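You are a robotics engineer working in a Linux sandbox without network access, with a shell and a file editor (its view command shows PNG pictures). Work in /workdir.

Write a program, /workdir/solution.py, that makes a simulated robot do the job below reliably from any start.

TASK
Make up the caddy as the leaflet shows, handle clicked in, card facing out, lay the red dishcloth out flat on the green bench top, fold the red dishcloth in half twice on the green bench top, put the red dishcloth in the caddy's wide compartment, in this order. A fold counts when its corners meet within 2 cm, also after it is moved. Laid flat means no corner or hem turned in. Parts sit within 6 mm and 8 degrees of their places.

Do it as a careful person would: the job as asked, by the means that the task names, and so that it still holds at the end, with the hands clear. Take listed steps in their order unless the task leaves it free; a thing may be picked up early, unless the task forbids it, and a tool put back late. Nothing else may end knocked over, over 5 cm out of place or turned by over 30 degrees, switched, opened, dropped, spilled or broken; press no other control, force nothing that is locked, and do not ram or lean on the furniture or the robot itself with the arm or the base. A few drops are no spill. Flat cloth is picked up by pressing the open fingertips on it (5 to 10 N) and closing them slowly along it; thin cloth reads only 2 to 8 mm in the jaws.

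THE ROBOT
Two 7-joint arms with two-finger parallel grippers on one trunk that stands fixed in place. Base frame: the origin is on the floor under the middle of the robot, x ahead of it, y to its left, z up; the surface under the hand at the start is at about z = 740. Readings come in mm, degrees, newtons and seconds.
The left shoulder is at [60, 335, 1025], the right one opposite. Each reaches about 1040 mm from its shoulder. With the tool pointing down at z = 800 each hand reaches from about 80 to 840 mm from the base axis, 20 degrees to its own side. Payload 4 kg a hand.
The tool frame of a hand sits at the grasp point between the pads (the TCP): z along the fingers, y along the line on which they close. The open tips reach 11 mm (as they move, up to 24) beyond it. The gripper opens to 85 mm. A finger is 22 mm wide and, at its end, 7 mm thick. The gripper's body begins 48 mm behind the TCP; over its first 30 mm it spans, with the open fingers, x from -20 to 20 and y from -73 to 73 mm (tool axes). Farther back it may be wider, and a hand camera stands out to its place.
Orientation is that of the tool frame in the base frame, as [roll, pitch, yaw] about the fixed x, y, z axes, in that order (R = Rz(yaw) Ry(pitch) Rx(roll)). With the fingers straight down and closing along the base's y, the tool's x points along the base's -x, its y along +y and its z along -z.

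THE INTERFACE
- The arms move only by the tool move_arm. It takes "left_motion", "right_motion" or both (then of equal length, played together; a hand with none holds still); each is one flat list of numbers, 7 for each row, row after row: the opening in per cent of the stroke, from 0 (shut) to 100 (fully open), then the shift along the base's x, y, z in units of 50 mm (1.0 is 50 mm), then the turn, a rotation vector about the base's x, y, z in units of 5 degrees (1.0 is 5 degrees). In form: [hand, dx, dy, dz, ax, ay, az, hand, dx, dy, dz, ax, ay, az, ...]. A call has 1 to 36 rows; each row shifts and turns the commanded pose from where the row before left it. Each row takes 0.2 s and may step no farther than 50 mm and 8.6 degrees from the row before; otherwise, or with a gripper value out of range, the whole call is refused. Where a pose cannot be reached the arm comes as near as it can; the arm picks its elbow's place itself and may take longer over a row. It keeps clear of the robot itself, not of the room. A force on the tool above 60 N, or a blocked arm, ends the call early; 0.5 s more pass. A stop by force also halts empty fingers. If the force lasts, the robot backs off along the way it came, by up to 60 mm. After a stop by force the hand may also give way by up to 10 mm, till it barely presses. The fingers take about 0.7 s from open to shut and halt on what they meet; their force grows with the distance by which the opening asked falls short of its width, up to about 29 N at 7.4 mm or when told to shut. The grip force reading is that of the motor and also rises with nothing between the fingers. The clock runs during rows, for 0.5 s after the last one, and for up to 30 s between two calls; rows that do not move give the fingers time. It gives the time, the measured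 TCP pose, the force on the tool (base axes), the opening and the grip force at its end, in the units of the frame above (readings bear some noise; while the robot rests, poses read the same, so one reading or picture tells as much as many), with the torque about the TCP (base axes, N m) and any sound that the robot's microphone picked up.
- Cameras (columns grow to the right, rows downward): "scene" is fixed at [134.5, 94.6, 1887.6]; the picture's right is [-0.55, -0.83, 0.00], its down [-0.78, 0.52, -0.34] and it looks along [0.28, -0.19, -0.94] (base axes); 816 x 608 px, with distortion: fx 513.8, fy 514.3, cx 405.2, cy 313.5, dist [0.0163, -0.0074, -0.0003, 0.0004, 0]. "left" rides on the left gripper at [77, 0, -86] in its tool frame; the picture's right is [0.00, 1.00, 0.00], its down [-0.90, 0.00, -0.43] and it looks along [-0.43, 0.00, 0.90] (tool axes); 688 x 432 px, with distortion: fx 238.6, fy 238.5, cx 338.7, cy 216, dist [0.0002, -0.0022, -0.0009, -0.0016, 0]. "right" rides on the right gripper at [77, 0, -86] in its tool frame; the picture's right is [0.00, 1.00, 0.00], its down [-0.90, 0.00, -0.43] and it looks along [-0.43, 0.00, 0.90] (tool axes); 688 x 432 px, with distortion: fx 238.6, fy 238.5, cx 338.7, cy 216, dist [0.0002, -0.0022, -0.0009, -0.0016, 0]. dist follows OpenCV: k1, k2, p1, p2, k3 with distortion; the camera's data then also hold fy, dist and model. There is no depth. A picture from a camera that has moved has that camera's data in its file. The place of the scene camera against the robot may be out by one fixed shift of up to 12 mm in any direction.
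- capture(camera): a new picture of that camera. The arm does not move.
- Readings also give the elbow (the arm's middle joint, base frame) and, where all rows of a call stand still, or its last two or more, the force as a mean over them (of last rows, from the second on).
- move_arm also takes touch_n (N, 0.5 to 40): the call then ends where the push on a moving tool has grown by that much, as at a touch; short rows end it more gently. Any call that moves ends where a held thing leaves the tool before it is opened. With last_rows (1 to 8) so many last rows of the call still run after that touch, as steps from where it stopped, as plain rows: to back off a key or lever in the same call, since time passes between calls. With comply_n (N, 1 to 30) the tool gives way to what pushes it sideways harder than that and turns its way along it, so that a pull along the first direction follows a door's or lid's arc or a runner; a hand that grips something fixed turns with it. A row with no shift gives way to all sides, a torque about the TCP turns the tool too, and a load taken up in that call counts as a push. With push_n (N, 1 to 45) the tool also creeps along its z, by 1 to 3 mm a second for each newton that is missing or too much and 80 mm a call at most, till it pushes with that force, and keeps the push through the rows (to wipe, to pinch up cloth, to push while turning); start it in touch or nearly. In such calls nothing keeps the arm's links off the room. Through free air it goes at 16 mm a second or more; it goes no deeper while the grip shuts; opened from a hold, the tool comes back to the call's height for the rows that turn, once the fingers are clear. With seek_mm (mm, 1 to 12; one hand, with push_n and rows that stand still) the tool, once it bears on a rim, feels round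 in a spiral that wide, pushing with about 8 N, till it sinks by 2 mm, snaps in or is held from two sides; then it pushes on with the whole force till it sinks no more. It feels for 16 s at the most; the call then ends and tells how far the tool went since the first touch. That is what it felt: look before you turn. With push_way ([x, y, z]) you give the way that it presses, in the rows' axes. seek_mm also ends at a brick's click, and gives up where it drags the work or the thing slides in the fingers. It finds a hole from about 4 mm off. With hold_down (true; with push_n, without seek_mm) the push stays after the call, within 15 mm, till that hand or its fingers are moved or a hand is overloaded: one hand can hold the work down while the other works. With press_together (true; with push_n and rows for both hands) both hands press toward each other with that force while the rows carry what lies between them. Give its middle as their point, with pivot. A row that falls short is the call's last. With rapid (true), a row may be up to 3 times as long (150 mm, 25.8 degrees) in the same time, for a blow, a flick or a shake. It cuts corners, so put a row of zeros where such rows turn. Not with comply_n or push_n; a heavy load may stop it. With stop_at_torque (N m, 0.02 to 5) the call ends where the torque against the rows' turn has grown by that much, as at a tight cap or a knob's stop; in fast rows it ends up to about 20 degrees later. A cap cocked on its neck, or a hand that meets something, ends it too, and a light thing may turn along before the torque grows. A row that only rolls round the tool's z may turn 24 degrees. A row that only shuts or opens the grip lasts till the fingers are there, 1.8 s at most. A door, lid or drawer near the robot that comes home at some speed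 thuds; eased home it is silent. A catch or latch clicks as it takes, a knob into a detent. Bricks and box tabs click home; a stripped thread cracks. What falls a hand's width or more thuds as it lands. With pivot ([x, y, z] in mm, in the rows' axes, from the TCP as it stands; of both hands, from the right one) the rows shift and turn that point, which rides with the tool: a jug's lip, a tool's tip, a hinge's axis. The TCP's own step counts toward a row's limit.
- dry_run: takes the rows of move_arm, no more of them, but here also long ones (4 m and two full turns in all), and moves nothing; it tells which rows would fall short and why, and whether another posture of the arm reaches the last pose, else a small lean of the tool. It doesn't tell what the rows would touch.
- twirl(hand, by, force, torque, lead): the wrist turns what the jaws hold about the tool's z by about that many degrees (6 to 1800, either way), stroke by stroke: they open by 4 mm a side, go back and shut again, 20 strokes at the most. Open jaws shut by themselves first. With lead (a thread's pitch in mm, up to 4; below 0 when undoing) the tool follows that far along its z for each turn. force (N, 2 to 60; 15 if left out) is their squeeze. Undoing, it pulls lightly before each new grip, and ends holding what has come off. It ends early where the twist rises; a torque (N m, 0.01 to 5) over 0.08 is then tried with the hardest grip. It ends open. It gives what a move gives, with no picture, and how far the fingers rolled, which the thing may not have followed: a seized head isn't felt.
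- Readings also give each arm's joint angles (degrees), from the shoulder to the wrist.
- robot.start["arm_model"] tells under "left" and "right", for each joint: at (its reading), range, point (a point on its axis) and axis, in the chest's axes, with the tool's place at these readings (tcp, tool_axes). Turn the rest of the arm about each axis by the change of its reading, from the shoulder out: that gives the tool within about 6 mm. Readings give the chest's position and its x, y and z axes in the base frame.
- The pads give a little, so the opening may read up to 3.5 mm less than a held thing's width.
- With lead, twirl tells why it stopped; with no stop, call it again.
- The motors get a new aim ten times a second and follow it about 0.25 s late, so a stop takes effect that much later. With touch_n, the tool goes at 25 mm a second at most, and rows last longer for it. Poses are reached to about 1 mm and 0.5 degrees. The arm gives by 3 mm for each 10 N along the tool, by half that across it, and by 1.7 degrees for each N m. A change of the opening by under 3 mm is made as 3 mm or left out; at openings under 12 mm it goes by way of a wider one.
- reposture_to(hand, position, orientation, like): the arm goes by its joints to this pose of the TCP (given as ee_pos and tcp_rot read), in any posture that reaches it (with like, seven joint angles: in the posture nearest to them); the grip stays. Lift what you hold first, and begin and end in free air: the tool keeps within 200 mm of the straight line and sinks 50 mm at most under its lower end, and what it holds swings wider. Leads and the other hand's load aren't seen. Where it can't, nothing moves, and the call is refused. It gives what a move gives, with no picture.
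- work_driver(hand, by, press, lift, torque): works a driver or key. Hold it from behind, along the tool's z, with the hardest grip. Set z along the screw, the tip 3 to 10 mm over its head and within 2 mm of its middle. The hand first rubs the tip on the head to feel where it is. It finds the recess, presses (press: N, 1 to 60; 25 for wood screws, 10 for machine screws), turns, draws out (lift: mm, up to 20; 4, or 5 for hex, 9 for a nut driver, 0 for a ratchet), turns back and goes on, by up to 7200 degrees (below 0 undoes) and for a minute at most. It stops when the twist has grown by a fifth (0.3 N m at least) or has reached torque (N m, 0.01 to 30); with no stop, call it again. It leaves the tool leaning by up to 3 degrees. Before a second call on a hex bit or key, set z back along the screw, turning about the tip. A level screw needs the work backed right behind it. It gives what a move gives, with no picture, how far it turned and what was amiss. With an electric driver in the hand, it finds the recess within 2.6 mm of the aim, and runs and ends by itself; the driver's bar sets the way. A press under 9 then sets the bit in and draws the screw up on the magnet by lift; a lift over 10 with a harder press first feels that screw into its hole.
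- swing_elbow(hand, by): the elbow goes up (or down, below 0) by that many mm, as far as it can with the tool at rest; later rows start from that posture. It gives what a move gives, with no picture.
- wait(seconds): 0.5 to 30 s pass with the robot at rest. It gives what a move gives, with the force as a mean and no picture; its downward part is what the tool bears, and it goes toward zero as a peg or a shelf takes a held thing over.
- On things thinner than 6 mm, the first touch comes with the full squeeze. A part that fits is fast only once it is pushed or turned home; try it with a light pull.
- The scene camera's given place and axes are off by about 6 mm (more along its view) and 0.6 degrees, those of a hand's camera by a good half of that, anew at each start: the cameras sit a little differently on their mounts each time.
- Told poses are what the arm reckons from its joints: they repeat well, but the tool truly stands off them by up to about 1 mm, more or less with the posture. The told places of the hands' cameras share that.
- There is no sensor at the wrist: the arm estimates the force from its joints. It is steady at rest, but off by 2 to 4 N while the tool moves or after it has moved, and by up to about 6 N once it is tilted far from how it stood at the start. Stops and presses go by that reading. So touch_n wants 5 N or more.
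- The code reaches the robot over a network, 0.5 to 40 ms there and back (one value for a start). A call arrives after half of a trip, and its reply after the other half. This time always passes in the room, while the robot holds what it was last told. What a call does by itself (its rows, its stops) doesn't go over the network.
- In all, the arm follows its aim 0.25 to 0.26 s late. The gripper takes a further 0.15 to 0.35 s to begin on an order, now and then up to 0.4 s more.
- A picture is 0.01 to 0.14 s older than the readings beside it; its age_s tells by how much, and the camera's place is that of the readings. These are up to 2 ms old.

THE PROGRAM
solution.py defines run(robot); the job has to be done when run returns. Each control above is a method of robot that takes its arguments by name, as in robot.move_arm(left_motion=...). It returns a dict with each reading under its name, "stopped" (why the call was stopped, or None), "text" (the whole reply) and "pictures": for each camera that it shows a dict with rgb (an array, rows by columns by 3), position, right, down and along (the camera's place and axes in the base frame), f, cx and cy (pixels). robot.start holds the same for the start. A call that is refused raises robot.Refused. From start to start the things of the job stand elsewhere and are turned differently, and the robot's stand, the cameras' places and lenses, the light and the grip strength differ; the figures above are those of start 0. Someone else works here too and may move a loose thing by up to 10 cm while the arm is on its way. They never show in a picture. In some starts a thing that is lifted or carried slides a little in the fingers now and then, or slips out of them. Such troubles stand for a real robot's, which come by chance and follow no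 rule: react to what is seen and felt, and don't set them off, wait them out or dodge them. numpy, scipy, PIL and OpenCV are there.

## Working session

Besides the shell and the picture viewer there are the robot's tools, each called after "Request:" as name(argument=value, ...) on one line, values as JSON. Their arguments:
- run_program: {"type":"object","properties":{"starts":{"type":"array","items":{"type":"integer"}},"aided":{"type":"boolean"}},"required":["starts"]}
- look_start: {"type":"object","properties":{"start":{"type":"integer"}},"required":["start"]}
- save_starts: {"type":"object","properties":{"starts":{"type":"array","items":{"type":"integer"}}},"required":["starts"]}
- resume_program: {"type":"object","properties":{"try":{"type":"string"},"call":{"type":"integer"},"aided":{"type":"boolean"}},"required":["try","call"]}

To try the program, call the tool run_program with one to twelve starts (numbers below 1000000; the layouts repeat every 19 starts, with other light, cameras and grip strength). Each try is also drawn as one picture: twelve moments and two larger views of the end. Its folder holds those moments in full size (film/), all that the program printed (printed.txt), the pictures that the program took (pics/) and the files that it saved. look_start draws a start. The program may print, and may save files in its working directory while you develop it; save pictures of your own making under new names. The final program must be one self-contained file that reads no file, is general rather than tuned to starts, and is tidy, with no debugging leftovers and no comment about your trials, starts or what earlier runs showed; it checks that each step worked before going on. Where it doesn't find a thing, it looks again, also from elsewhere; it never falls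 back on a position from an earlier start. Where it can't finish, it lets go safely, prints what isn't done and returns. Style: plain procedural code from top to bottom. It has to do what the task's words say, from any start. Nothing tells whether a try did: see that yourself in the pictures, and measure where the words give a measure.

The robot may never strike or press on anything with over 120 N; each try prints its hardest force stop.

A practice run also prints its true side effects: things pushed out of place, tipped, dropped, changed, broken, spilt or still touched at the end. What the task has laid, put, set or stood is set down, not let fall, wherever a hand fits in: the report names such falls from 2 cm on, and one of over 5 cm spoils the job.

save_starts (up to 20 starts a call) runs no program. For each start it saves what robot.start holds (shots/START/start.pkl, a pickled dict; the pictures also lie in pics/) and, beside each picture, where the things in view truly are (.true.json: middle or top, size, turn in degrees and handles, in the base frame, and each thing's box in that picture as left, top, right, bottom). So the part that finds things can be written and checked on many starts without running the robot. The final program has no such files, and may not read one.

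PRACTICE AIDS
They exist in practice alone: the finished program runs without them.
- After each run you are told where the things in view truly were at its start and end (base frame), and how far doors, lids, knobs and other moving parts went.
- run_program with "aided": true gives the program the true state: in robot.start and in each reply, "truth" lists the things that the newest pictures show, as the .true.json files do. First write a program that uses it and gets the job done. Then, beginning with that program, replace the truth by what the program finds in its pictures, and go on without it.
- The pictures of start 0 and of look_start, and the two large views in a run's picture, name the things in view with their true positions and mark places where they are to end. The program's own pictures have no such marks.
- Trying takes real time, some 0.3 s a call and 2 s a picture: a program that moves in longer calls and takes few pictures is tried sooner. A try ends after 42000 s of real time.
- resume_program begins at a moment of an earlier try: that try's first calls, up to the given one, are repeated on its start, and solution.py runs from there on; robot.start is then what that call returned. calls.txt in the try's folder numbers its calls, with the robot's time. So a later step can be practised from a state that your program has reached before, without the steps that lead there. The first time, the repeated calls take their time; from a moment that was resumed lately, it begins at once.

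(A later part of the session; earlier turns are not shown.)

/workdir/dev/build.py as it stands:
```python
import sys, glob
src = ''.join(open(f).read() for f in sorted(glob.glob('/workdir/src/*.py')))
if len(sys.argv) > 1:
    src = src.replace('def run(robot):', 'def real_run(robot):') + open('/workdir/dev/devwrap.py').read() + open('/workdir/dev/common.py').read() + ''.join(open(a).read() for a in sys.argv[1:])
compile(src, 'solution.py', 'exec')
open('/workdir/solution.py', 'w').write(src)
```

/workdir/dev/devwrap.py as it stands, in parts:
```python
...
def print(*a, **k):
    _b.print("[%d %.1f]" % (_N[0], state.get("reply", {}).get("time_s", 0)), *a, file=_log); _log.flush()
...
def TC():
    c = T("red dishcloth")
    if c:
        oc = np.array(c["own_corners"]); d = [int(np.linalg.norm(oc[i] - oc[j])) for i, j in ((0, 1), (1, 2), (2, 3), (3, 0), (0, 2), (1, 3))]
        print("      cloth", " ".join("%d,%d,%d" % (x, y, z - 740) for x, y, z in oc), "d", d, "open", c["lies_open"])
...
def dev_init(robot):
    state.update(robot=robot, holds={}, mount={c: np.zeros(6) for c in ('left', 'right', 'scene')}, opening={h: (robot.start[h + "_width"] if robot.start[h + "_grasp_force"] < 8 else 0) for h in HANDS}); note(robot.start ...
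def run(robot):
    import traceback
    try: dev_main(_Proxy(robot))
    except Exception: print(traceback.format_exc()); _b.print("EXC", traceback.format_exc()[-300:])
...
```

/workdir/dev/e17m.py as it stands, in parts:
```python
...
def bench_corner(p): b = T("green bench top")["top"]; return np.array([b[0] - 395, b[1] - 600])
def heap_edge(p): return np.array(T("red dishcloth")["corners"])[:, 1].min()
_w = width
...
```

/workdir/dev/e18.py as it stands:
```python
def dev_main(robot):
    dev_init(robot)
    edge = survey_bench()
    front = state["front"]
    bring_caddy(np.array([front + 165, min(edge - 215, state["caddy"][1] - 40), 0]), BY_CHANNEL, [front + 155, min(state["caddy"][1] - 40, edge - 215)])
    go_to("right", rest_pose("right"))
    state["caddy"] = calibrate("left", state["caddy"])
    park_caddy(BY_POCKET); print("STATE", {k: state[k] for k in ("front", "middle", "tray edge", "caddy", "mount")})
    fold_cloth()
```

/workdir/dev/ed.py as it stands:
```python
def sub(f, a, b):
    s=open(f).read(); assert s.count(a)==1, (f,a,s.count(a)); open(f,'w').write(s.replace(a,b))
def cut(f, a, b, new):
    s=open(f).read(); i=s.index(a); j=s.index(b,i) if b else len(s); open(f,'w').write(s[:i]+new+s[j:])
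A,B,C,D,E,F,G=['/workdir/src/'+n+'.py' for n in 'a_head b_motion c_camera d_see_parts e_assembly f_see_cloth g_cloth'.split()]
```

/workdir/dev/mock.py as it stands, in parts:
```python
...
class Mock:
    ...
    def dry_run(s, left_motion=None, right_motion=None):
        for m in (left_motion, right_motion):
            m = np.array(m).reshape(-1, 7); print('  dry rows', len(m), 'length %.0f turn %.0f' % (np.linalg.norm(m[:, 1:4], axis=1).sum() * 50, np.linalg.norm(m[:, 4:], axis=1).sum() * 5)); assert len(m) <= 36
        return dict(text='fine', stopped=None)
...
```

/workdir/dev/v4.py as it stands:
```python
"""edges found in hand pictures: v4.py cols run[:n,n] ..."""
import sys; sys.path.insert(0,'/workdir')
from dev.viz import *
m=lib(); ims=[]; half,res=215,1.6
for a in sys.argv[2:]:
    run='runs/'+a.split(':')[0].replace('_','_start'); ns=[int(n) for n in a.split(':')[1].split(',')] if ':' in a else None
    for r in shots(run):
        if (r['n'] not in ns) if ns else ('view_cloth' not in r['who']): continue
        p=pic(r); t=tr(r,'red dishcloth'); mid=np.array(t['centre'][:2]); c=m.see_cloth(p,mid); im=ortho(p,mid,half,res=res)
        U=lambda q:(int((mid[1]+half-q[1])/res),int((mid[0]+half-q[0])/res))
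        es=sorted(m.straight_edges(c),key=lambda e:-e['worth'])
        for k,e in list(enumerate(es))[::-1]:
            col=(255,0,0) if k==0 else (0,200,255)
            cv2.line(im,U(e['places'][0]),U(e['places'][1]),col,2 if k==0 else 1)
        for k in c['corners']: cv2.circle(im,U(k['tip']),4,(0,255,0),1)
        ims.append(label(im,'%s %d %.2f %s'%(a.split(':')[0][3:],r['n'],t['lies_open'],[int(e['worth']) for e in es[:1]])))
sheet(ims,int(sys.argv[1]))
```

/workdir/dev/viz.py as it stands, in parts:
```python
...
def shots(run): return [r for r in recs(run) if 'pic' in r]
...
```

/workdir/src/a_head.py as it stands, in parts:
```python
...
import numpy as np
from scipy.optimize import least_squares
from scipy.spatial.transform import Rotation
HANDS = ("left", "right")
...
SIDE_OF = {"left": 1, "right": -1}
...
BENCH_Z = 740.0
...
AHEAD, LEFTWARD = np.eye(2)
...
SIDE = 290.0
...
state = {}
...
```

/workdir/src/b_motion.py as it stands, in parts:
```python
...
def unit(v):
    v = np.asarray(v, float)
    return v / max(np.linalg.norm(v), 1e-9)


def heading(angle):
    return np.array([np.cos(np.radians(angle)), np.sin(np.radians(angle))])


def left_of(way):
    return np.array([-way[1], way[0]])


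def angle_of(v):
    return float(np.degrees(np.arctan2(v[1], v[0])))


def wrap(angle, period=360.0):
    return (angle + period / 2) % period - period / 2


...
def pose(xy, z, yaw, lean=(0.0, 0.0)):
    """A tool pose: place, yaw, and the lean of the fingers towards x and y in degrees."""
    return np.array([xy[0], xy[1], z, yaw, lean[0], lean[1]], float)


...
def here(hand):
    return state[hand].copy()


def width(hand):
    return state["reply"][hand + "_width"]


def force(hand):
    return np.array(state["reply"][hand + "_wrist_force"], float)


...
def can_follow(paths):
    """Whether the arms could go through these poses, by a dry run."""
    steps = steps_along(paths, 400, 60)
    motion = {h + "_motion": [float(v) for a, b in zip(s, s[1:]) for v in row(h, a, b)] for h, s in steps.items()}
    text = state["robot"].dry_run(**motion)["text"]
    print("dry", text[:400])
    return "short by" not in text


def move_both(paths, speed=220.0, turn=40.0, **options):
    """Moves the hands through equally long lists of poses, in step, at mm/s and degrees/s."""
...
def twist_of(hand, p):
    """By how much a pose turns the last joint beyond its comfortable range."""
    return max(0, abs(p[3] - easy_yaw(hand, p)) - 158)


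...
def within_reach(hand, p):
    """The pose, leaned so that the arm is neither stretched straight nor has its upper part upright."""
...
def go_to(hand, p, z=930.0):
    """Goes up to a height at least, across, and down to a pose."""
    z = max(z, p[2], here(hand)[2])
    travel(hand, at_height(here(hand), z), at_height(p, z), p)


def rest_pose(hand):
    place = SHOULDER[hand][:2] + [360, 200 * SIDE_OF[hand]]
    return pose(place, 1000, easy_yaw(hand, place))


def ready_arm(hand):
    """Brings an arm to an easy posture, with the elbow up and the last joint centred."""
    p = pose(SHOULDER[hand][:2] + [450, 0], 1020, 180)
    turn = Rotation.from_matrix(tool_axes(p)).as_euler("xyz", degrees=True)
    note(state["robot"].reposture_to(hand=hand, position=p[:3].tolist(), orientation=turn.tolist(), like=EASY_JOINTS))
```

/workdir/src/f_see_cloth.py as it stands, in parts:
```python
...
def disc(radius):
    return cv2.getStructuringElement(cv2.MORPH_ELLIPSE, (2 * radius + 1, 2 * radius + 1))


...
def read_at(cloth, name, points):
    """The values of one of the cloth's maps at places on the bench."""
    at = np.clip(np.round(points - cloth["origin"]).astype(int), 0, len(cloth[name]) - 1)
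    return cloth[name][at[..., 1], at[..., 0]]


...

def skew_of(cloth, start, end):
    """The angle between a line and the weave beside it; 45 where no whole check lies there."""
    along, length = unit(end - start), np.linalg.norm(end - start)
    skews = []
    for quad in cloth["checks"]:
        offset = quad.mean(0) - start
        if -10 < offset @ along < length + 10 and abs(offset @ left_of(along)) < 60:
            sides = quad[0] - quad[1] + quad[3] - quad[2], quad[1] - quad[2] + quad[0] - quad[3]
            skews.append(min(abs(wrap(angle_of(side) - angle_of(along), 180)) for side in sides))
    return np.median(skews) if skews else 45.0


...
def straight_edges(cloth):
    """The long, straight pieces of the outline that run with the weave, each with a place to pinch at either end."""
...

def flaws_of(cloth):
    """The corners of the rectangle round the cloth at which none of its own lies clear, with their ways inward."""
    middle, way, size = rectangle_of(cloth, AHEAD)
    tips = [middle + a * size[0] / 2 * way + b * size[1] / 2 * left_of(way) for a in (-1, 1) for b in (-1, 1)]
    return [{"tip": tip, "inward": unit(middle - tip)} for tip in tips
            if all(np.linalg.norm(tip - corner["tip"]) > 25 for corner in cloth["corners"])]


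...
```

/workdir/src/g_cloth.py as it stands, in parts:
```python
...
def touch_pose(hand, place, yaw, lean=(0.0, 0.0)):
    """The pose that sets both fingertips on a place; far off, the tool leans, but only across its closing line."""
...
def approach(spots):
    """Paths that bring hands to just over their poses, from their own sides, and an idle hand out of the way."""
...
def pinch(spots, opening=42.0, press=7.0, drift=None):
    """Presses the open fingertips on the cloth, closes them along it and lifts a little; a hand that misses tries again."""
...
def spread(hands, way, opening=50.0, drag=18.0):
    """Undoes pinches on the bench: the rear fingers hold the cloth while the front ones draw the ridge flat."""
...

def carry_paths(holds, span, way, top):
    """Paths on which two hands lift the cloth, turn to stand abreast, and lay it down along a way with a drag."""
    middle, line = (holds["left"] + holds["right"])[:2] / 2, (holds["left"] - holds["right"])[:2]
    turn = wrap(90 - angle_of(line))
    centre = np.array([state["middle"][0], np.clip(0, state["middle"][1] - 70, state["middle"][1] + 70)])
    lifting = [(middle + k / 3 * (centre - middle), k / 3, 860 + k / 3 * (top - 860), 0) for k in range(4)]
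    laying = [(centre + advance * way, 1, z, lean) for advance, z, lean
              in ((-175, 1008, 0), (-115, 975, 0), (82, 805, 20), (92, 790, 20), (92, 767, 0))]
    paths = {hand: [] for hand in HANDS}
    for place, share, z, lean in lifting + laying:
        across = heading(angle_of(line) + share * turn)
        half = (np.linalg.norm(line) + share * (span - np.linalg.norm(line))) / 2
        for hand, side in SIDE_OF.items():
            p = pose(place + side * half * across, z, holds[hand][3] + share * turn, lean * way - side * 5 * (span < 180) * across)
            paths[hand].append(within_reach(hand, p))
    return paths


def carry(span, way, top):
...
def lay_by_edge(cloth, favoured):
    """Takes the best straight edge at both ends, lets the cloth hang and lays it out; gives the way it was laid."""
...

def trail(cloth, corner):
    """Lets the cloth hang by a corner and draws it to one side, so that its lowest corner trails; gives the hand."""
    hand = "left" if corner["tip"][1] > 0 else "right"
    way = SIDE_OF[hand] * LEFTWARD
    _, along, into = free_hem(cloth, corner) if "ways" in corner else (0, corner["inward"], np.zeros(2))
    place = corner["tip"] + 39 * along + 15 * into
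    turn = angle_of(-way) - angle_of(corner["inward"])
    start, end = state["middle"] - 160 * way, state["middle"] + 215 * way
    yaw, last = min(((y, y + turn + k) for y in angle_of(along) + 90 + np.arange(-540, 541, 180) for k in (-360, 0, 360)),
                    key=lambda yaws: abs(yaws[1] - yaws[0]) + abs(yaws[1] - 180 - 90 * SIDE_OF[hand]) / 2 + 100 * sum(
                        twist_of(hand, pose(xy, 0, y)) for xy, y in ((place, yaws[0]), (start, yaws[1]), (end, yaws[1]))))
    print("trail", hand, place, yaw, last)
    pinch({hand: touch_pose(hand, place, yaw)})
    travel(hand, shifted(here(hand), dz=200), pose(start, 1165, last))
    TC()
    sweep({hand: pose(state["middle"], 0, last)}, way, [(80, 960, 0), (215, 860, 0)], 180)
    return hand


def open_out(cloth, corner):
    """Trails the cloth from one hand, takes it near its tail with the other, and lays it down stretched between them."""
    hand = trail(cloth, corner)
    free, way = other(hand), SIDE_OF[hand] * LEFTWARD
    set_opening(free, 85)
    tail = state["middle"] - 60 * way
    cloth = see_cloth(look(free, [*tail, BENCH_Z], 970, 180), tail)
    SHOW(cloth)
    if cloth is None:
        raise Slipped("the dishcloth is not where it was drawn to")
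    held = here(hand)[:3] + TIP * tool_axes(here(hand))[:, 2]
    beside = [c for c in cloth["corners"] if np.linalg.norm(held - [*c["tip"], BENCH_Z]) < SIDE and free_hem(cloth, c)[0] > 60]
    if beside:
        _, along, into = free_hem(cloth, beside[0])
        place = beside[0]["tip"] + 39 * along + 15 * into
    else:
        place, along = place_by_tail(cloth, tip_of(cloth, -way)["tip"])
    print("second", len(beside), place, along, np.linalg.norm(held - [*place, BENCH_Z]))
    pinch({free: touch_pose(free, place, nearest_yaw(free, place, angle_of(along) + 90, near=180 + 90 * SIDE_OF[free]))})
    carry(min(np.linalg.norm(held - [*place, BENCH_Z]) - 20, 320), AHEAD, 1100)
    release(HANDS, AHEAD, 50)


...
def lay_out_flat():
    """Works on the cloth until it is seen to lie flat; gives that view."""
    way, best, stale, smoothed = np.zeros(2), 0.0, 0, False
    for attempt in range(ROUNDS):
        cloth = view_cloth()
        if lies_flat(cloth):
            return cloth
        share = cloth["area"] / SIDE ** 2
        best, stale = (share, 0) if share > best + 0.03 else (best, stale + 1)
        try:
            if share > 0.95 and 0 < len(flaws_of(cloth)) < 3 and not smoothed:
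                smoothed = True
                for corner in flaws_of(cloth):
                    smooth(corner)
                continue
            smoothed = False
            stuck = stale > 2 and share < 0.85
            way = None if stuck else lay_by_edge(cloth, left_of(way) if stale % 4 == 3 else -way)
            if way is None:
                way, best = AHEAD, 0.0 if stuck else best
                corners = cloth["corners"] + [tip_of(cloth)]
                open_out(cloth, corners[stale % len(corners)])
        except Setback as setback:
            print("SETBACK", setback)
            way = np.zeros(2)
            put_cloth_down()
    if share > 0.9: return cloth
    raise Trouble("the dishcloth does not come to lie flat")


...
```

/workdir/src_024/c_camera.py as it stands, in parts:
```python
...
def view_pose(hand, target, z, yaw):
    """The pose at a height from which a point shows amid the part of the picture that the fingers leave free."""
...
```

View /workdir/pics/a.png

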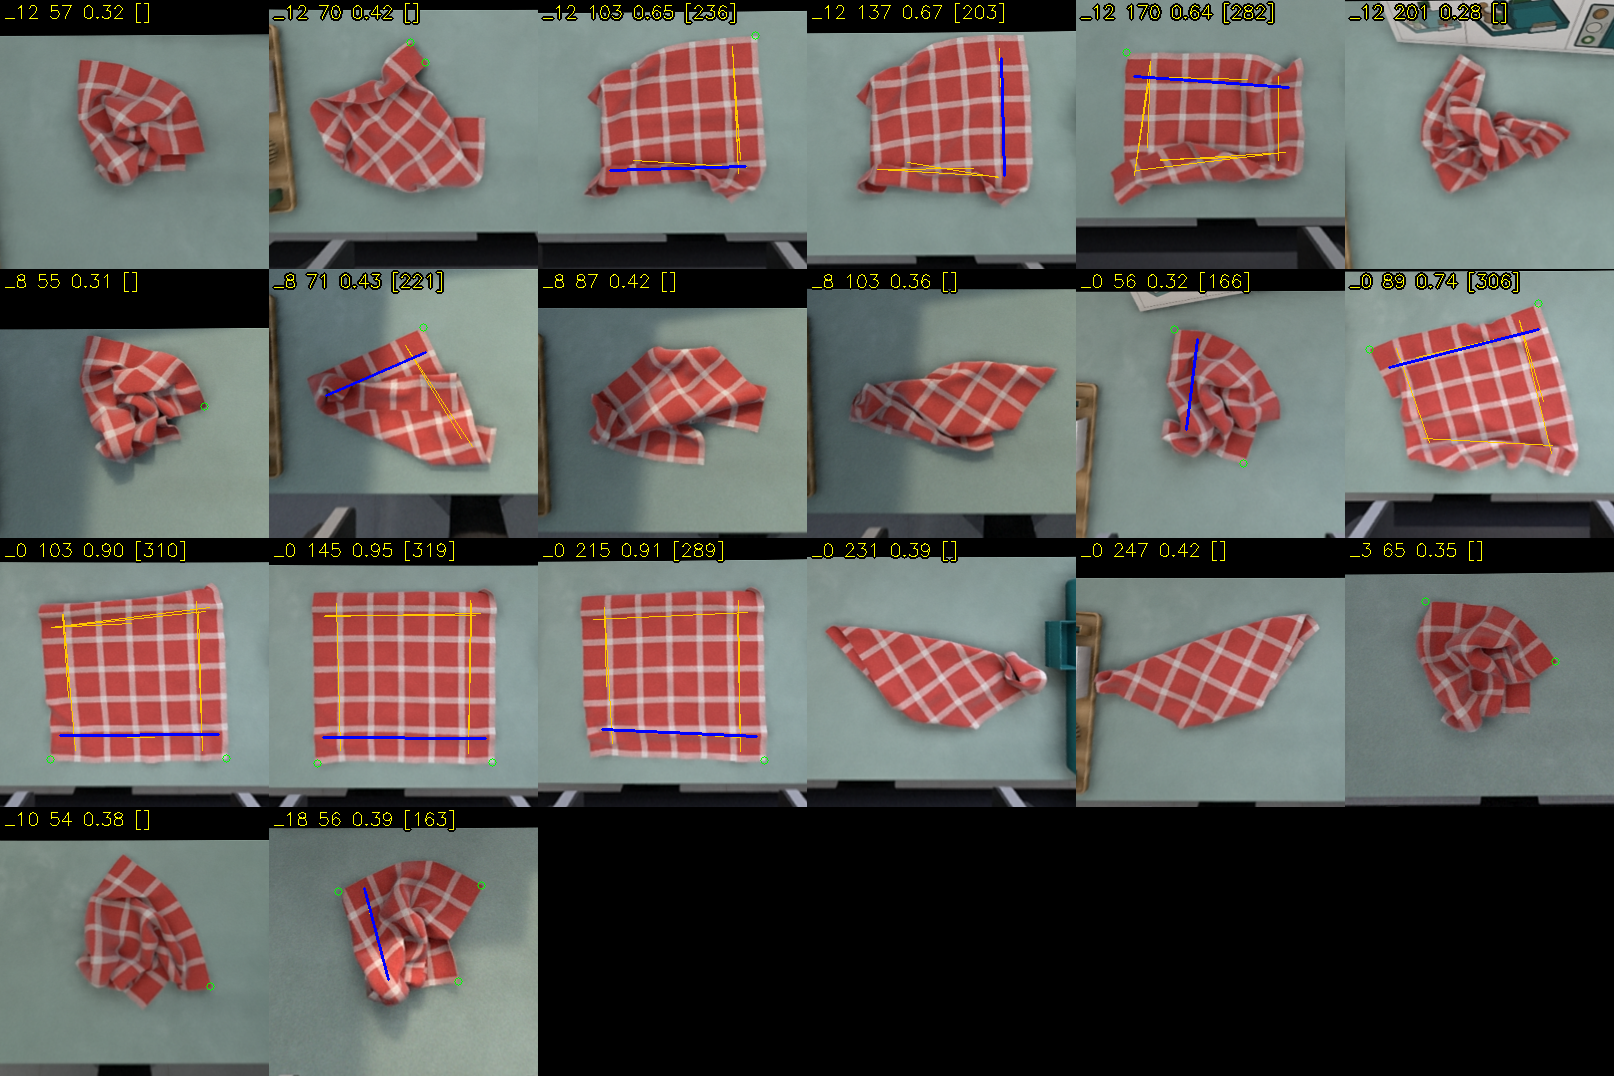

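```bash
cd /workdir; python - <<'E'
from dev.ed import *
sub(A,'from scipy.optimize','from scipy.ndimage import gaussian_filter\nfrom scipy.optimize')
cut(F,'def skew_of','def flaws_of','''def border_of(cloth):
    """The outline at every millimetre: its points, their ways along, and how well these agree with the weave."""
    points = gaussian_filter(cloth["outline"], (2, 0), mode="wrap")
    travelled = np.cumsum(np.linalg.norm(points - np.roll(points, 1, 0), axis=1))
    points = np.stack([np.interp(np.arange(travelled[-1]), travelled, axis) for axis in points.T], 1)
    ways = np.array([unit(step) for step in np.roll(points, -14, 0) - np.roll(points, 14, 0)])
    along_y, along_x = np.gradient(cv2.GaussianBlur(cloth["redness"], (0, 0), 1.5))
    slope = (along_x + 1j * along_y) * cv2.erode(cloth["mask"], disc(6))
    cloth["weave"] = gaussian_filter(slope ** 4 / (np.abs(slope) ** 2 + 1e-9), 12) / (gaussian_filter(np.abs(slope) ** 2, 12) + 1e-9)
    weave = read_at(cloth, "weave", points + 18 * left_of(ways.T).T)
    return points, ways, (weave / (ways @ [1, 1j]) ** 4).real


def hems_of(cloth):
    """The long, smooth pieces of the outline that run with the weave, each with a pinch near either end."""
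    points, ways, agreement = border_of(cloth)
    bend = 1 - np.sum(np.roll(ways, 14, 0) * np.roll(ways, -14, 0), 1)
    bend = gaussian_filter(bend, 3, mode="wrap")
    breaks = np.flatnonzero((bend > 0.42) & (bend > np.roll(bend, 1)) & (bend >= np.roll(bend, -1)))
    hems = []
    for first, last in zip(breaks, np.roll(breaks, -1)):
        piece = (first + np.arange((last - first - 1) % len(points) + 2)) % len(points)
        gains = np.where(np.minimum(np.arange(len(piece)), np.arange(len(piece))[::-1]) < 16, 0.2, agreement[piece] - 0.05)
        total = np.cumsum(gains)
        end = np.argmax(total - np.minimum.accumulate(total))
        piece = piece[np.argmin(total[:end + 1]):end + 1]
        if not 150 < len(piece) < 1.15 * SIDE or agreement[piece].mean() < 0.25:
            continue
        pinches = [pinch_by_hem(cloth, points[piece[::sign]], sign) for sign in (1, -1)]
        if None not in pinches and np.linalg.norm(pinches[0]["place"] - pinches[1]["place"]) > 112:
            hems.append({"pinches": pinches, "into": left_of(unit(points[piece[-1]] - points[piece[0]])),
                         "length": min(len(piece) + 8, SIDE) - sum(pinch["inset"] for pinch in pinches),
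                         "worth": len(piece) * (0.6 + 0.5 * agreement[piece].mean()) + 35 * sum(p["corner"] for p in pinches)})
    return hems


def pinch_by_hem(cloth, run, sign):
    """The first place along a piece of outline where both fingers stand on the cloth and leave a flap outside."""
    for corner in cloth["corners"]:
        if np.linalg.norm(corner["tip"] - run[0]) < 22:
            into, along = sorted(corner["ways"], key=lambda way: way @ (run[60] - run[10]))
            into = unit(into + sign * left_of(unit(run[80] - run[10])))
            return {"place": corner["tip"] + 15 * along + 39 * into, "into": into, "inset": 15, "corner": True}
    for inset in range(15, 70, 3):
        along = unit(run[inset + 45] - run[max(inset - 15, 12)])
        into = sign * left_of(along)
        soles = run[inset] + np.arange(14, 68)[:, None, None] * into + np.array([-12, 0, 12])[:, None] * along
        if read_at(cloth, "mask", soles).all():
            return {"place": run[inset] + 39 * into, "into": into, "inset": inset, "corner": False}
    return None


def place_by_tail(cloth, tip):
    """A place at the outline a hand's breadth from a tip, on the side that looks most like a hem, and the way along."""
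    points, ways, agreement = border_of(cloth)
    sides = [(np.argmin(np.linalg.norm(points - tip, axis=1)) + sign * np.arange(50, 111)) % len(points) for sign in (1, -1)]
    k = max(sides, key=lambda side: agreement[side].mean() + ways[side[8]] @ ways[side[-8]])[30]
    return points[k] + 15 * left_of(ways[k]), ways[k]


''')
cut(G,'def carry_paths','def trail','''def abreast_at(middle, span, z, yaws, lean, line=LEFTWARD):
    """Poses of both hands a span apart along a line; when close, their fingers lean together."""
    return {hand: within_reach(hand, pose(middle + side * span / 2 * line, z, yaws[hand], lean - 5 * side * (span < 180) * line))
            for hand, side in SIDE_OF.items()}


def as_paths(stations):
    return {hand: [station[hand] for station in stations] for hand in HANDS}


def laying_place():
    return np.array([state["middle"][0], np.clip(0, state["middle"][1] - 70, state["middle"][1] + 70)])


def lifting(holds, yaws, top):
    """The stations on which two hands lift the cloth and turn to stand abreast over the laying place."""
    middle, line = (holds["left"] + holds["right"])[:2] / 2, (holds["left"] - holds["right"])[:2]
    return [abreast_at(middle + share * (laying_place() - middle), np.linalg.norm(line), 860 + share * (top - 860),
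                       {hand: holds[hand][3] + share * (yaws[hand] - holds[hand][3]) for hand in HANDS},
                       np.zeros(2), heading(angle_of(line) + share * wrap(90 - angle_of(line))))
            for share in np.linspace(0, 1, 4)]


def laying(span, yaws, way):
    """The stations on which the hanging cloth is laid down: its lower hem is dragged, its flap lands in front."""
    path = (-175, 1008, 0), (-115, 975, 0), (82, 805, 20), (92, 790, 20), (92, 767, 0)
    return [abreast_at(laying_place() + advance * way, span, z, yaws, lean * way) for advance, z, lean in path]


def hand_span():
    return np.linalg.norm((here("left") - here("right"))[:2])


def hang_and_lay(yaws, longest, way):
    """Lets the cloth hang from both hands, draws it taut between them, and lays it down along a way."""
    top = 1020 if longest > hand_span() > SIDE - 45 else 1100
    move_both(as_paths(lifting({hand: here(hand) for hand in HANDS}, yaws, top)), speed=180)
    span = longest
    if longest > hand_span() + 12:
        stopped = move_both(as_paths([abreast_at(laying_place(), longest, top, yaws, np.zeros(2))]), speed=25, touch_n=7)["stopped"]
        span = hand_span() - 8 if stopped else longest
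        print("stretch", longest, hand_span(), force("left"), force("right"), bool(stopped))
    stations = laying(span, yaws, way)
    move_both(as_paths(stations[:1]), speed=180)
    TC()
    move_both(as_paths(stations[1:]), speed=150)
    print("laid", [(h, here(h)[:3], width(h)) for h in HANDS]); TC()
    state["cloth"] = laying_place() + 20 * way


def plan_for_hem(hem, way):
    """The poses at which to pinch a hem and the yaws at which to lay it along a way, if the arms can do both."""
    pinches = dict(zip(HANDS, hem["pinches"][::-int(way[0])]))
    line = pinches["left"]["place"] - pinches["right"]["place"]
    span, spots, yaws = np.linalg.norm(line), {}, {}
    for hand, side in SIDE_OF.items():
        place, end = pinches[hand]["place"], laying_place() + side * span / 2 * LEFTWARD
        turn = wrap(angle_of(-way) - angle_of(pinches[hand]["into"]))
        yaws[hand] = min(180 + 90 * side + np.arange(-360, 361, 360 if span < 190 else 180), key=lambda y: abs(y - 180 - 90 * side)
                         + 100 * (twist_of(hand, pose(place, 0, y - turn)) + twist_of(hand, pose(end, 0, y))))
        spots[hand] = touch_pose(hand, place, yaws[hand] - turn, -5 * side * (span < 180) * unit(line))
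    coming, going = approach(spots), as_paths(lifting(spots, yaws, 1100) + laying(hem["length"], yaws, way))
    return (spots, yaws) if can_follow({hand: coming[hand] + going[hand] for hand in HANDS}) else None


def lay_by_hem(cloth, favoured):
    """Takes the best hem near both its ends, lets the cloth hang and lays it out; gives the way it was laid."""
    choices = [(hem["worth"] - 55 * (hem["into"] @ favoured) + 15 * way[0] - 40 * (hem["into"] @ way), hem, way)
               for hem in hems_of(cloth) for way in (AHEAD, -AHEAD) if hem["into"] @ way < 0.45]
    for worth, hem, way in sorted(choices, key=lambda choice: -choice[0]):
        print("hem", [(p["place"], p["corner"]) for p in hem["pinches"]], "len %d worth %d" % (hem["length"], worth), way)
        plan = plan_for_hem(hem, way)
        if plan:
            pinch(plan[0])
            hang_and_lay(plan[1], hem["length"] + 2, way)
            spread(HANDS, way)
            return way
    return None


''')
sub(G,'''    carry(min(np.linalg.norm(held - [*place, BENCH_Z]) - 20, 320), AHEAD, 1100)
''','''    turn = wrap(90 - angle_of(here("left") - here("right")))
    hang_and_lay({h: here(h)[3] + turn for h in HANDS}, min(np.linalg.norm(held - [*place, BENCH_Z]) + 10, 320), AHEAD)
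''')
sub(G,'lay_by_edge(cloth, left_of','lay_by_hem(cloth, left_of')
sub('dev/v4.py','m.straight_edges(c)','m.hems_of(c)')
sub('dev/v4.py',"cv2.line(im,U(e['places'][0]),U(e['places'][1]),col,2 if k==0 else 1)","cv2.line(im,*[U(q['place']) for q in e['pinches']],col,1); [cv2.line(im,U(q['place']-21*q['into']),U(q['place']+21*q['into']),col,2) for q in e['pinches']]")
E
time python dev/v4.py 6 024_12:57,70,103,137,170,201 024_8:55,71,87,103 024_0:56,89,103,145,215,231,247 024_3 024_10 024_18:56 2>&1 | tail -5
```

```text
real	0m7.085s
user	0m6.692s
sys	0m0.658s
```

View /workdir/pics/a.png

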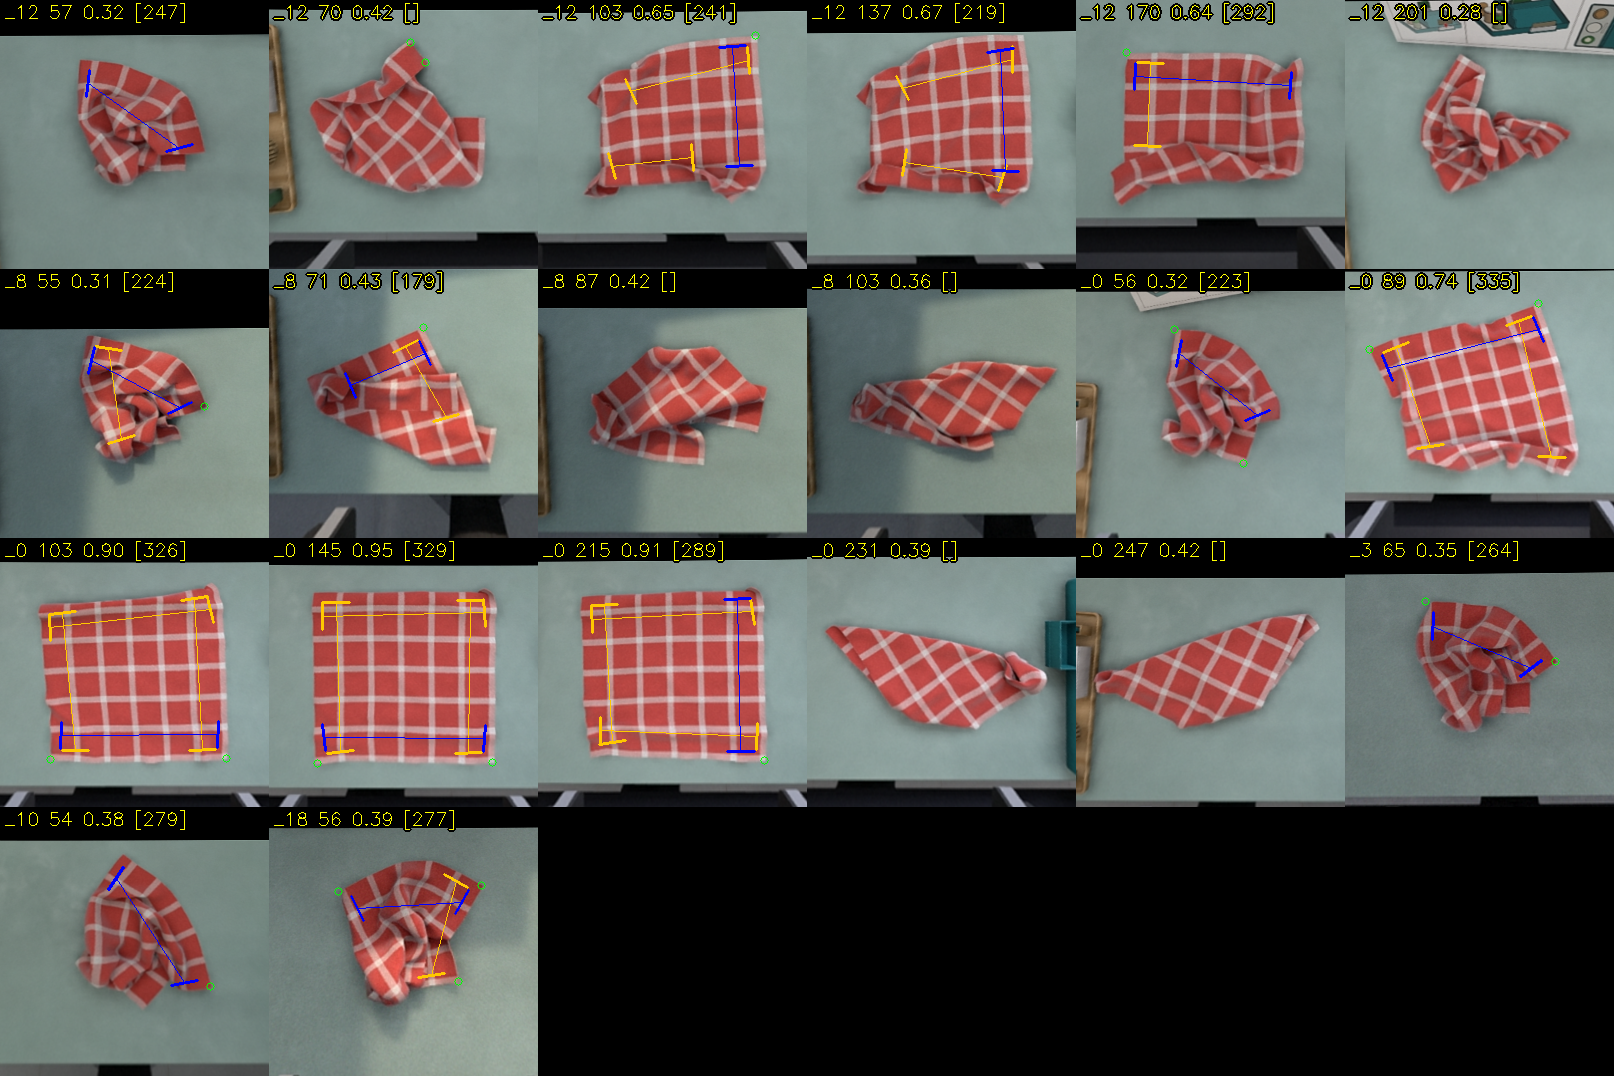

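```bash
cd /workdir; python - <<'E'
from dev.ed import *
cut(G,'def plan_for_hem','def lay_by_hem','''def plan_for_hem(hem, way):
    """The poses at which to pinch a hem and the yaws at which to lay it along a way, if the arms can do both."""
    pinches = dict(zip(HANDS, hem["pinches"][::-int(way[0])]))
    line = pinches["left"]["place"] - pinches["right"]["place"]
    span = np.linalg.norm(line)
    for left_yaw, right_yaw, least_span in ((270, 90, 0), (270, 270, 150), (90, 90, 150), (90, 270, 225)):
        yaws, spots = {"left": left_yaw, "right": right_yaw}, {}
        for hand, side in SIDE_OF.items():
            yaw = yaws[hand] - wrap(angle_of(-way) - angle_of(pinches[hand]["into"]))
            spots[hand] = touch_pose(hand, pinches[hand]["place"], yaw, -5 * side * (span < 180) * unit(line))
        if span < least_span or any(twist_of(hand, spots[hand]) for hand in HANDS):
            continue
        coming, going = approach(spots), as_paths(lifting(spots, yaws, 1100) + laying(hem["length"], yaws, way))
        if can_follow({hand: coming[hand] + going[hand] for hand in HANDS}):
            return spots, yaws
    return None


''')
E
cat > dev/e18m.py <<'E'
import sys; sys.path.insert(0,'/workdir')
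from dev import viz as _v
def _get(a):
    run,n=a.split(':'); return _v.pic([r for r in _v.shots('/workdir/runs/'+run.replace('_','_start')) if r['n']==int(n)][0])
_seq='024_3:65 024_12:201 024_12:211 024_12:103 024_0:89 024_0:145 024_0:145 024_0:117 024_0:117 024_0:117'.split()
_see=see_cloth; _k=[0]
def see_cloth(picture, middle, **kw):
    if sys._getframe(1).f_code.co_name=='heap_edge': return _see(_get('024_3:65'), np.array([450,0]))
    c=_see(_get(_seq[min(_k[0],len(_seq)-1)]), np.array([420,0])); _k[0]+=1; c['whole']=True; return c
E
cat dev/e17m.py; python dev/build.py dev/e17m.py dev/e18m.py dev/e18.py; python dev/mock.py 3 70 | grep -v cloth\ [0-9] | uniq | cut -c1-170
```

```text
def spot(picture, name, foot, near, radius, turn):
    if foot == CADDY_Z or (name == "caddy" and state.get("moved")): return near.copy()
    if name == "caddy" and state["reply"]["time_s"] > 30 and "caddy" in state: return near.copy()
    return tplace(name) if name not in HOLES else np.append(tplace(name)[:2], near[2])
def fit(pictures, name, foot, place, calibrate=False): return place, 1, np.zeros(6)
def bench_corner(p): b = T("green bench top")["top"]; return np.array([b[0] - 395, b[1] - 600])
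def heap_edge(p): return np.array(T("red dishcloth")["corners"])[:, 1].min()
_w = width
def width(h):
    import sys; f = sys._getframe(1).f_locals
    return f["wide"] if "wide" in f else 50
def click_in(): return True
[16 17.5] calibrate right [ 438.2 -151.6  178. ] 1.00 [0. 0. 0. 0. 0. 0.] [0. 0. 0.]
[16 17.5] bench 225.0 -535.0
[21 30.3] caddy grip 15 [ 0.  0. -2.  0.  0. -0.]
[40 68.8] calibrate left [ 390. -250.    0.] 1.00 [0. 0. 0. 0. 0. 0.] [ -48.2  -98.4 -178. ]
[46 80.7] caddy grip 72 [ 0.  0. -2. -0. -0.  0.]
[53 88.1] STATE {'front': np.float64(225.0), 'middle': array([405.,   7.]), 'tray edge': np.float64(283.94523970962285), 'caddy': array([ 390., -405.,    0.]), 'mount': {
[53 88.1] Traceback (most recent call last):
  File "/workdir/solution.py", line 1435, in run
    try: dev_main(_Proxy(robot))
         ~~~~~~~~^^^^^^^^^^^^^^^
  File "/workdir/solution.py", line 1482, in dev_main
    fold_cloth()
    ~~~~~~~~~~^^
  File "/workdir/solution.py", line 1380, in fold_cloth
    cloth = lay_out_flat()
  File "/workdir/solution.py", line 1287, in lay_out_flat
    cloth = view_cloth()
  File "/workdir/solution.py", line 1006, in view_cloth
    cloth = see_cloth(look("left", [*state["cloth"], BENCH_Z], z + rise, 180), state["cloth"])
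                                     ~~~~~^^^^^^^^^
KeyError: 'cloth'

EXC le "/workdir/solution.py", line 1287, in lay_out_flat
    cloth = view_cloth()
  File "/workdir/solution.py", line 1006, in view_cloth
    cloth = see_cloth(look("left", [*state["cloth"], BENCH_Z], z + rise, 180), state["cloth"])
                                     ~~~~~^^^^^^^^^
KeyError: 'cloth'

sim time 88.10000000000002
```

```bash
cd /workdir; sed -i 's/^def heap_edge(p): return/def heap_edge(p): state["cloth"] = np.array([450., 0]); return/' dev/e17m.py; python dev/build.py dev/e17m.py dev/e18m.py dev/e18.py; python dev/mock.py 3 170 | grep -v -e cloth\ [0-9] -e "dry fine" -e see: | uniq | cut -c1-150
```

```text
[16 17.5] calibrate right [ 438.2 -151.6  178. ] 1.00 [0. 0. 0. 0. 0. 0.] [0. 0. 0.]
[16 17.5] bench 225.0 -535.0
[21 30.3] caddy grip 15 [ 0.  0. -2.  0.  0. -0.]
[40 68.8] calibrate left [ 390. -250.    0.] 1.00 [0. 0. 0. 0. 0. 0.] [ -48.2  -98.4 -178. ]
[46 80.7] caddy grip 72 [ 0.  0. -2. -0. -0.  0.]
[53 88.1] STATE {'front': np.float64(225.0), 'middle': array([405.,   7.]), 'tray edge': np.float64(283.94523970962285), 'caddy': array([ 390., -405.,
[55 91.8] flat? [229.6] 7
[55 91.8] hem [(array([423.2, -31.9]), True), (array([491.1, 125.3]), True)] len 217 worth 315 [1. 0.]
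[60 101.2] pinch [('left', array([491.7, 126.7, 768. , 265.9]), 50, array([0., 0., 0.])), ('right', array([422.6, -33.4, 768. , 217.7]), 50, array([0.
[63 106.3] stretch 219 219.0 [0. 0. 0.] [0. 0. 0.] False
[65 111.7] laid [('left', array([497. , 109.5, 767. ]), 50), ('right', array([ 497. , -109.5,  767. ]), 50)]
[72 127.9] flat? [] 2
[72 127.9] trail left [559.7  75.8] 6.295303130702564 180.0
[76 139.5] pinch [('left', array([559.7,  75.8, 768. ,   6.3]), 50, array([0., 0., 0.]))]
[81 152.9] second 1 [426.4  85.9] [-0.8  0.6] 167.90278062753598
[85 161.5] pinch [('right', array([426.4,  85.9, 768. , 230. ]), 50, array([0., 0., 0.]))]
[88 166.6] stretch 177.90278062753598 177.90278062753598 [0. 0. 0.] [0. 0. 0.] False
[90 172.0] laid [('left', array([497.,  89., 767.]), 50), ('right', array([497., -89., 767.]), 50)]
[95 180.8] flat? [] 17
[95 180.8] hem [(array([329.9, -24.6]), False), (array([520.1, -12.9]), True)] len 204 worth 255 [1. 0.]
[100 190.0] pinch [('left', array([520.1, -12.9, 768. , 184.5]), 50, array([0., 0., 0.])), ('right', array([329.9, -24.6, 768. , 182.8]), 50, array([0
[103 195.1] stretch 206 206.0 [0. 0. 0.] [0. 0. 0.] False
[105 200.5] laid [('left', array([497., 103., 767.]), 50), ('right', array([ 497., -103.,  767.]), 50)]
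[112 216.7] flat? [280.3] 23
[112 216.7] hem [(array([ 480.9, -158.8]), True), (array([419.5,  83.3]), True)] len 260 worth 335 [1. 0.]
[117 226.9] pinch [('left', array([419.5,  83.3, 768. , 292. ]), 50, array([0., 0., 0.])), ('right', array([ 480.9, -158.8,  768. ,  110.8]), 50, arra
[120 230.8] stretch 262.0 262.0 [0. 0. 0.] [0. 0. 0.] False
[122 236.0] laid [('left', array([497., 131., 767.]), 50), ('right', array([ 497., -131.,  767.]), 50)]
[129 251.2] flat? [280.6] 30
[129 251.2] hem [(array([299.5,  45.8]), True), (array([ 298.8, -210.6]), True)] len 260 worth 409 [-1. -0.]
[134 260.8] pinch [('left', array([299.5,  45.8, 768. , 275.3]), 50, array([0., 0., 0.])), ('right', array([ 298.8, -210.6,  768. ,   87.1]), 50, arra
[138 269.0] laid [('left', array([313., 131., 767.]), 50), ('right', array([ 313., -131.,  767.]), 50)]
[145 284.2] flat? [280.6] 30
[145 284.2] hem [(array([ 499. , -211.3]), False), (array([494. ,  48.6]), False)] len 260 worth 370 [1. 0.]
[150 293.8] pinch [('left', array([494. ,  48.6, 768. , 270. ]), 50, array([0., 0., 0.])), ('right', array([ 499. , -211.3,  768. ,   94.8]), 50, arra
[154 302.0] laid [('left', array([497., 131., 767.]), 50), ('right', array([ 497., -131.,  767.]), 50)]
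[161 317.2] flat? [276.9 287.8 396.8] 32
[161 317.2] smooth {'tip': array([541. ,  69.5]), 'inward': array([-0.7, -0.7])}
[168 331.2] flat? [276.9 287.8 396.8] 32
[168 331.2] hem [(array([517. ,  28.6]), False), (array([282.6,  16.5]), True)] len 250 worth 366 [1. 0.]
[173 340.6] pinch [('left', array([282.6,  16.5, 768. , 187.9]), 50, array([0., 0., 0.])), ('right', array([517. ,  28.6, 768. , 180.6]), 50, array([0
[176 346.3] stretch 252 252.0 [0. 0. 0.] [0. 0. 0.] False
[178 351.7] laid [('left', array([497., 126., 767.]), 50), ('right', array([ 497., -126.,  767.]), 50)]
[185 366.9] flat? [276.9 287.8 396.8] 32
[185 366.9] smooth {'tip': array([541. ,  69.5]), 'inward': array([-0.7, -0.7])}
[190 378.0] FLAT
[195 387.2] pinch [('left', array([518.3, -81.9, 768. , 179.7]), 50, array([0., 0., 0.])), ('right', array([278.3, -80.8, 768. , 179.7]), 50, array([0
[198 392.1] laid [('left', array([525., 130., 772.]), 50), ('right', array([285., 130., 772.]), 50)]
[203 401.9] folded [289.7 295.1] 1.9151248513674197
[203 401.9] FOLD1 False
[207 411.7] pinch [('left', array([405.2,  52.5, 768. , 269.5]), 50, array([0., 0., 0.])), ('right', array([ 400.2, -197.6,  768. ,   89.5]), 50, arra
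[210 417.6] laid [('left', array([495. ,  48.3, 773. ]), 50), ('right', array([ 495. , -199.8,  773. ]), 50)]
[215 427.0] folded [289.7 295.1] 3.8302497027348394
[215 427.0] FOLD2 False
[224 450.7] pinch [('left', array([514.9,  57.1, 768. , 270.8]), 50, array([0., 0., 0.])), ('right', array([ 518.5, -197. ,  768. ,   90.8]), 50, arra
[228 459.7] laid [('left', array([ 502. , -272.9,  777. ]), 50), ('right', array([ 502. , -525.1,  777. ]), 50)]
[233 466.7] STOWED
  dry rows 14 length 1379 turn 154
  dry rows 14 length 1406 turn 168
  dry rows 14 length 1327 turn 150
  dry rows 14 length 1538 turn 179
  dry rows 14 length 1317 turn 204
  dry rows 14 length 1389 turn 131
  dry rows 14 length 1344 turn 141
  dry rows 14 length 1384 turn 117
  dry rows 14 length 1351 turn 160
  dry rows 14 length 1361 turn 131
  dry rows 14 length 1403 turn 174
  dry rows 14 length 1637 turn 188
  dry rows 8 length 686 turn 56
  dry rows 8 length 972 turn 49
sim time 466.70000000000033
```

```bash
cd /workdir; cat > dev/e19.py <<'E'
def dev_main(robot):
    dev_init(robot)
    for hand in HANDS: ready_arm(hand)
    go_to("right", rest_pose("right")); go_to("left", view_pose("left", np.array([420., 0, 740]), 1045, 180))
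    def P(x, y, a): return {"place": np.array([x, y], float), "into": heading(a)}
    for front, ym in ((225, 0), (225, 103), (225, -79), (325, 58)):
        state["front"], state["middle"] = front, np.array([front + 180., ym]); y = laying_place()[1]
        for name, hem, way in (("far", [P(front + 300, y - 130, 180), P(front + 300, y + 130, 180)], AHEAD),
                               ("near", [P(front + 55, y + 130, 0), P(front + 55, y - 130, 0)], -AHEAD),
                               ("leftside", [P(front + 330, y + 106, -90), P(front + 70, y + 106, -90)], AHEAD),
                               ("rightside", [P(front + 30, y - 106, 90), P(front + 290, y - 106, 90)], AHEAD),
                               ("short", [P(front + 300, y - 60, 180), P(front + 300, y + 60, 180)], AHEAD),
                               ("curved", [P(front + 200, y - 32, 127), P(front + 268, y + 125, 176)], AHEAD)):
            print(front, ym, name)
            r = plan_for_hem({"pinches": hem, "length": np.linalg.norm(hem[0]["place"] - hem[1]["place"])}, way)
            print("   ->", r and r[1])
    print({k: v for k, v in state["robot"].dry_run(left_motion=[100, 0, 0, 1, 0, 0, 0]).items() if k != "truth"})
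E
python dev/build.py dev/e19.py
```

```text
(no output)
```

Request:
run_program(starts=[8], aided=true)

```text
start 8: the program ran to its end; ended at 20 s after 29 calls; force stops 0; side effects: none; picture: runs/025_start8/film.png
truly, at the start (base frame, mm): teal caddy middle [556.0, -203.0, 760.0], turned -19.0 degrees; white caddy insert middle [537.0, 458.0, 771.0], turned 3.0 degrees; dish gel bottle middle [434.0, 524.0, 810.0], turned -87.0 degrees; scouring powder tub middle [437.0, 452.0, 796.0], turned -87.0 degrees; pot brush middle [441.0, 381.0, 790.0], turned -87.0 degrees; combo price card middle [368.0, 499.0, 773.0], turned -87.0 degrees; green scouring pad middle [373.0, 387.0, 771.0], turned -87.0 degrees; teal caddy handle middle [602.0, 461.0, 811.0], turned 3.0 degrees; red dishcloth middle [555.0, 116.0, 757.0], its own corners [[515.0, 171.0, 741.0], [501.0, 42.0, 747.0], [553.0, 1.0, 741.0], [657.0, 165.0, 741.0]], 31% lying open; green bench top top [720.0, 115.0, 740.0], turned 90.0 degrees; caddy's wide compartment top [600.0, -230.0, 744.0], turned -19.0 degrees; caddy parts tray middle [487.0, 455.0, 755.0], turned -87.0 degrees
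truly, at the end (base frame, mm): teal caddy middle [556.0, -203.0, 760.0], turned -19.0 degrees; white caddy insert middle [537.0, 458.0, 771.0], turned 3.0 degrees; dish gel bottle middle [434.0, 524.0, 810.0], turned -87.0 degrees; scouring powder tub middle [437.0, 452.0, 796.0], turned -87.0 degrees; pot brush middle [441.0, 381.0, 790.0], turned -87.0 degrees; combo price card middle [368.0, 499.0, 773.0], turned -87.0 degrees; green scouring pad middle [373.0, 387.0, 771.0], turned -87.0 degrees; teal caddy handle middle [602.0, 461.0, 811.0], turned 3.0 degrees; red dishcloth middle [555.0, 116.0, 757.0], its own corners [[515.0, 171.0, 741.0], [501.0, 42.0, 747.0], [553.0, 1.0, 741.0], [657.0, 165.0, 741.0]], 31% lying open; green bench top top [720.0, 115.0, 740.0], turned 90.0 degrees; caddy's wide compartment top [600.0, -230.0, 744.0], turned -19.0 degrees; trial disinfectant bottle middle [610.0, -805.0, 806.0], turned 40.0 degrees; trial toilet cleaner bottle middle [695.0, -794.0, 815.0], turned -70.0 degrees
```

```bash
cd /workdir; cut -c1-330 runs/025_start8/log.txt
```

```text
[4 20.1] 225 0 far
[5 20.1] dry every row is in reach
[5 20.1]    -> {'left': 270, 'right': 90}
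[5 20.1] 225 0 near
[6 20.1] dry every row is in reach
[6 20.1]    -> {'left': 270, 'right': 90}
[6 20.1] 225 0 leftside
[7 20.1] dry every row is in reach
[7 20.1]    -> {'left': 90, 'right': 90}
[7 20.1] 225 0 rightside
[8 20.1] dry every row is in reach
[8 20.1]    -> {'left': 270, 'right': 270}
[8 20.1] 225 0 short
[9 20.1] dry every row is in reach
[9 20.1]    -> {'left': 270, 'right': 90}
[9 20.1] 225 0 curved
[10 20.1] dry every row is in reach
[10 20.1]    -> {'left': 270, 'right': 270}
[10 20.1] 225 103 far
[11 20.1] dry every row is in reach
[11 20.1]    -> {'left': 270, 'right': 90}
[11 20.1] 225 103 near
[12 20.1] dry every row is in reach
[12 20.1]    -> {'left': 270, 'right': 90}
[12 20.1] 225 103 leftside
[13 20.1] dry every row is in reach
[13 20.1]    -> {'left': 90, 'right': 90}
[13 20.1] 225 103 rightside
[14 20.1] dry every row is in reach
[14 20.1]    -> {'left': 270, 'right': 270}
[14 20.1] 225 103 short
[15 20.1] dry every row is in reach
[15 20.1]    -> {'left': 270, 'right': 90}
[15 20.1] 225 103 curved
[16 20.1] dry every row is in reach
[16 20.1]    -> {'left': 270, 'right': 270}
[16 20.1] 225 -79 far
[17 20.1] dry every row is in reach
[17 20.1]    -> {'left': 270, 'right': 90}
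[17 20.1] 225 -79 near
[18 20.1] dry every row is in reach
[18 20.1]    -> {'left': 270, 'right': 90}
[18 20.1] 225 -79 leftside
[19 20.1] dry every row is in reach
[19 20.1]    -> {'left': 90, 'right': 90}
[19 20.1] 225 -79 rightside
[20 20.1] dry every row is in reach
[20 20.1]    -> {'left': 270, 'right': 270}
[20 20.1] 225 -79 short
[21 20.1] dry every row is in reach
[21 20.1]    -> {'left': 270, 'right': 90}
[21 20.1] 225 -79 curved
[22 20.1] dry every row is in reach
[22 20.1]    -> {'left': 270, 'right': 270}
[22 20.1] 325 58 far
[23 20.1] dry every row is in reach
[23 20.1]    -> {'left': 270, 'right': 90}
[23 20.1] 325 58 near
[24 20.1] dry every row is in reach
[24 20.1]    -> {'left': 270, 'right': 90}
[24 20.1] 325 58 leftside
[25 20.1] dry every row is in reach
[25 20.1]    -> {'left': 90, 'right': 90}
[25 20.1] 325 58 rightside
[26 20.1] dry every row is in reach
[26 20.1]    -> {'left': 270, 'right': 270}
[26 20.1] 325 58 short
[27 20.1] dry every row is in reach
[27 20.1]    -> {'left': 270, 'right': 90}
[27 20.1] 325 58 curved
[28 20.1] dry every row is in reach
[28 20.1]    -> {'left': 270, 'right': 270}
[29 20.1] {'stopped': None, 'text': 'every row is in reach', 'every row is in reach': '', 'pictures': {}}
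```

```bash
cd /workdir; python - <<'E'
from dev.ed import *
sub(B,'''    print("dry", text[:400])
    return "short by" not in text''','''    if "every row is in reach" not in text: print("dry", text[:300])
    return "every row is in reach" in text''')
E
python dev/build.py dev/e18.py
```

```text
(no output)
```

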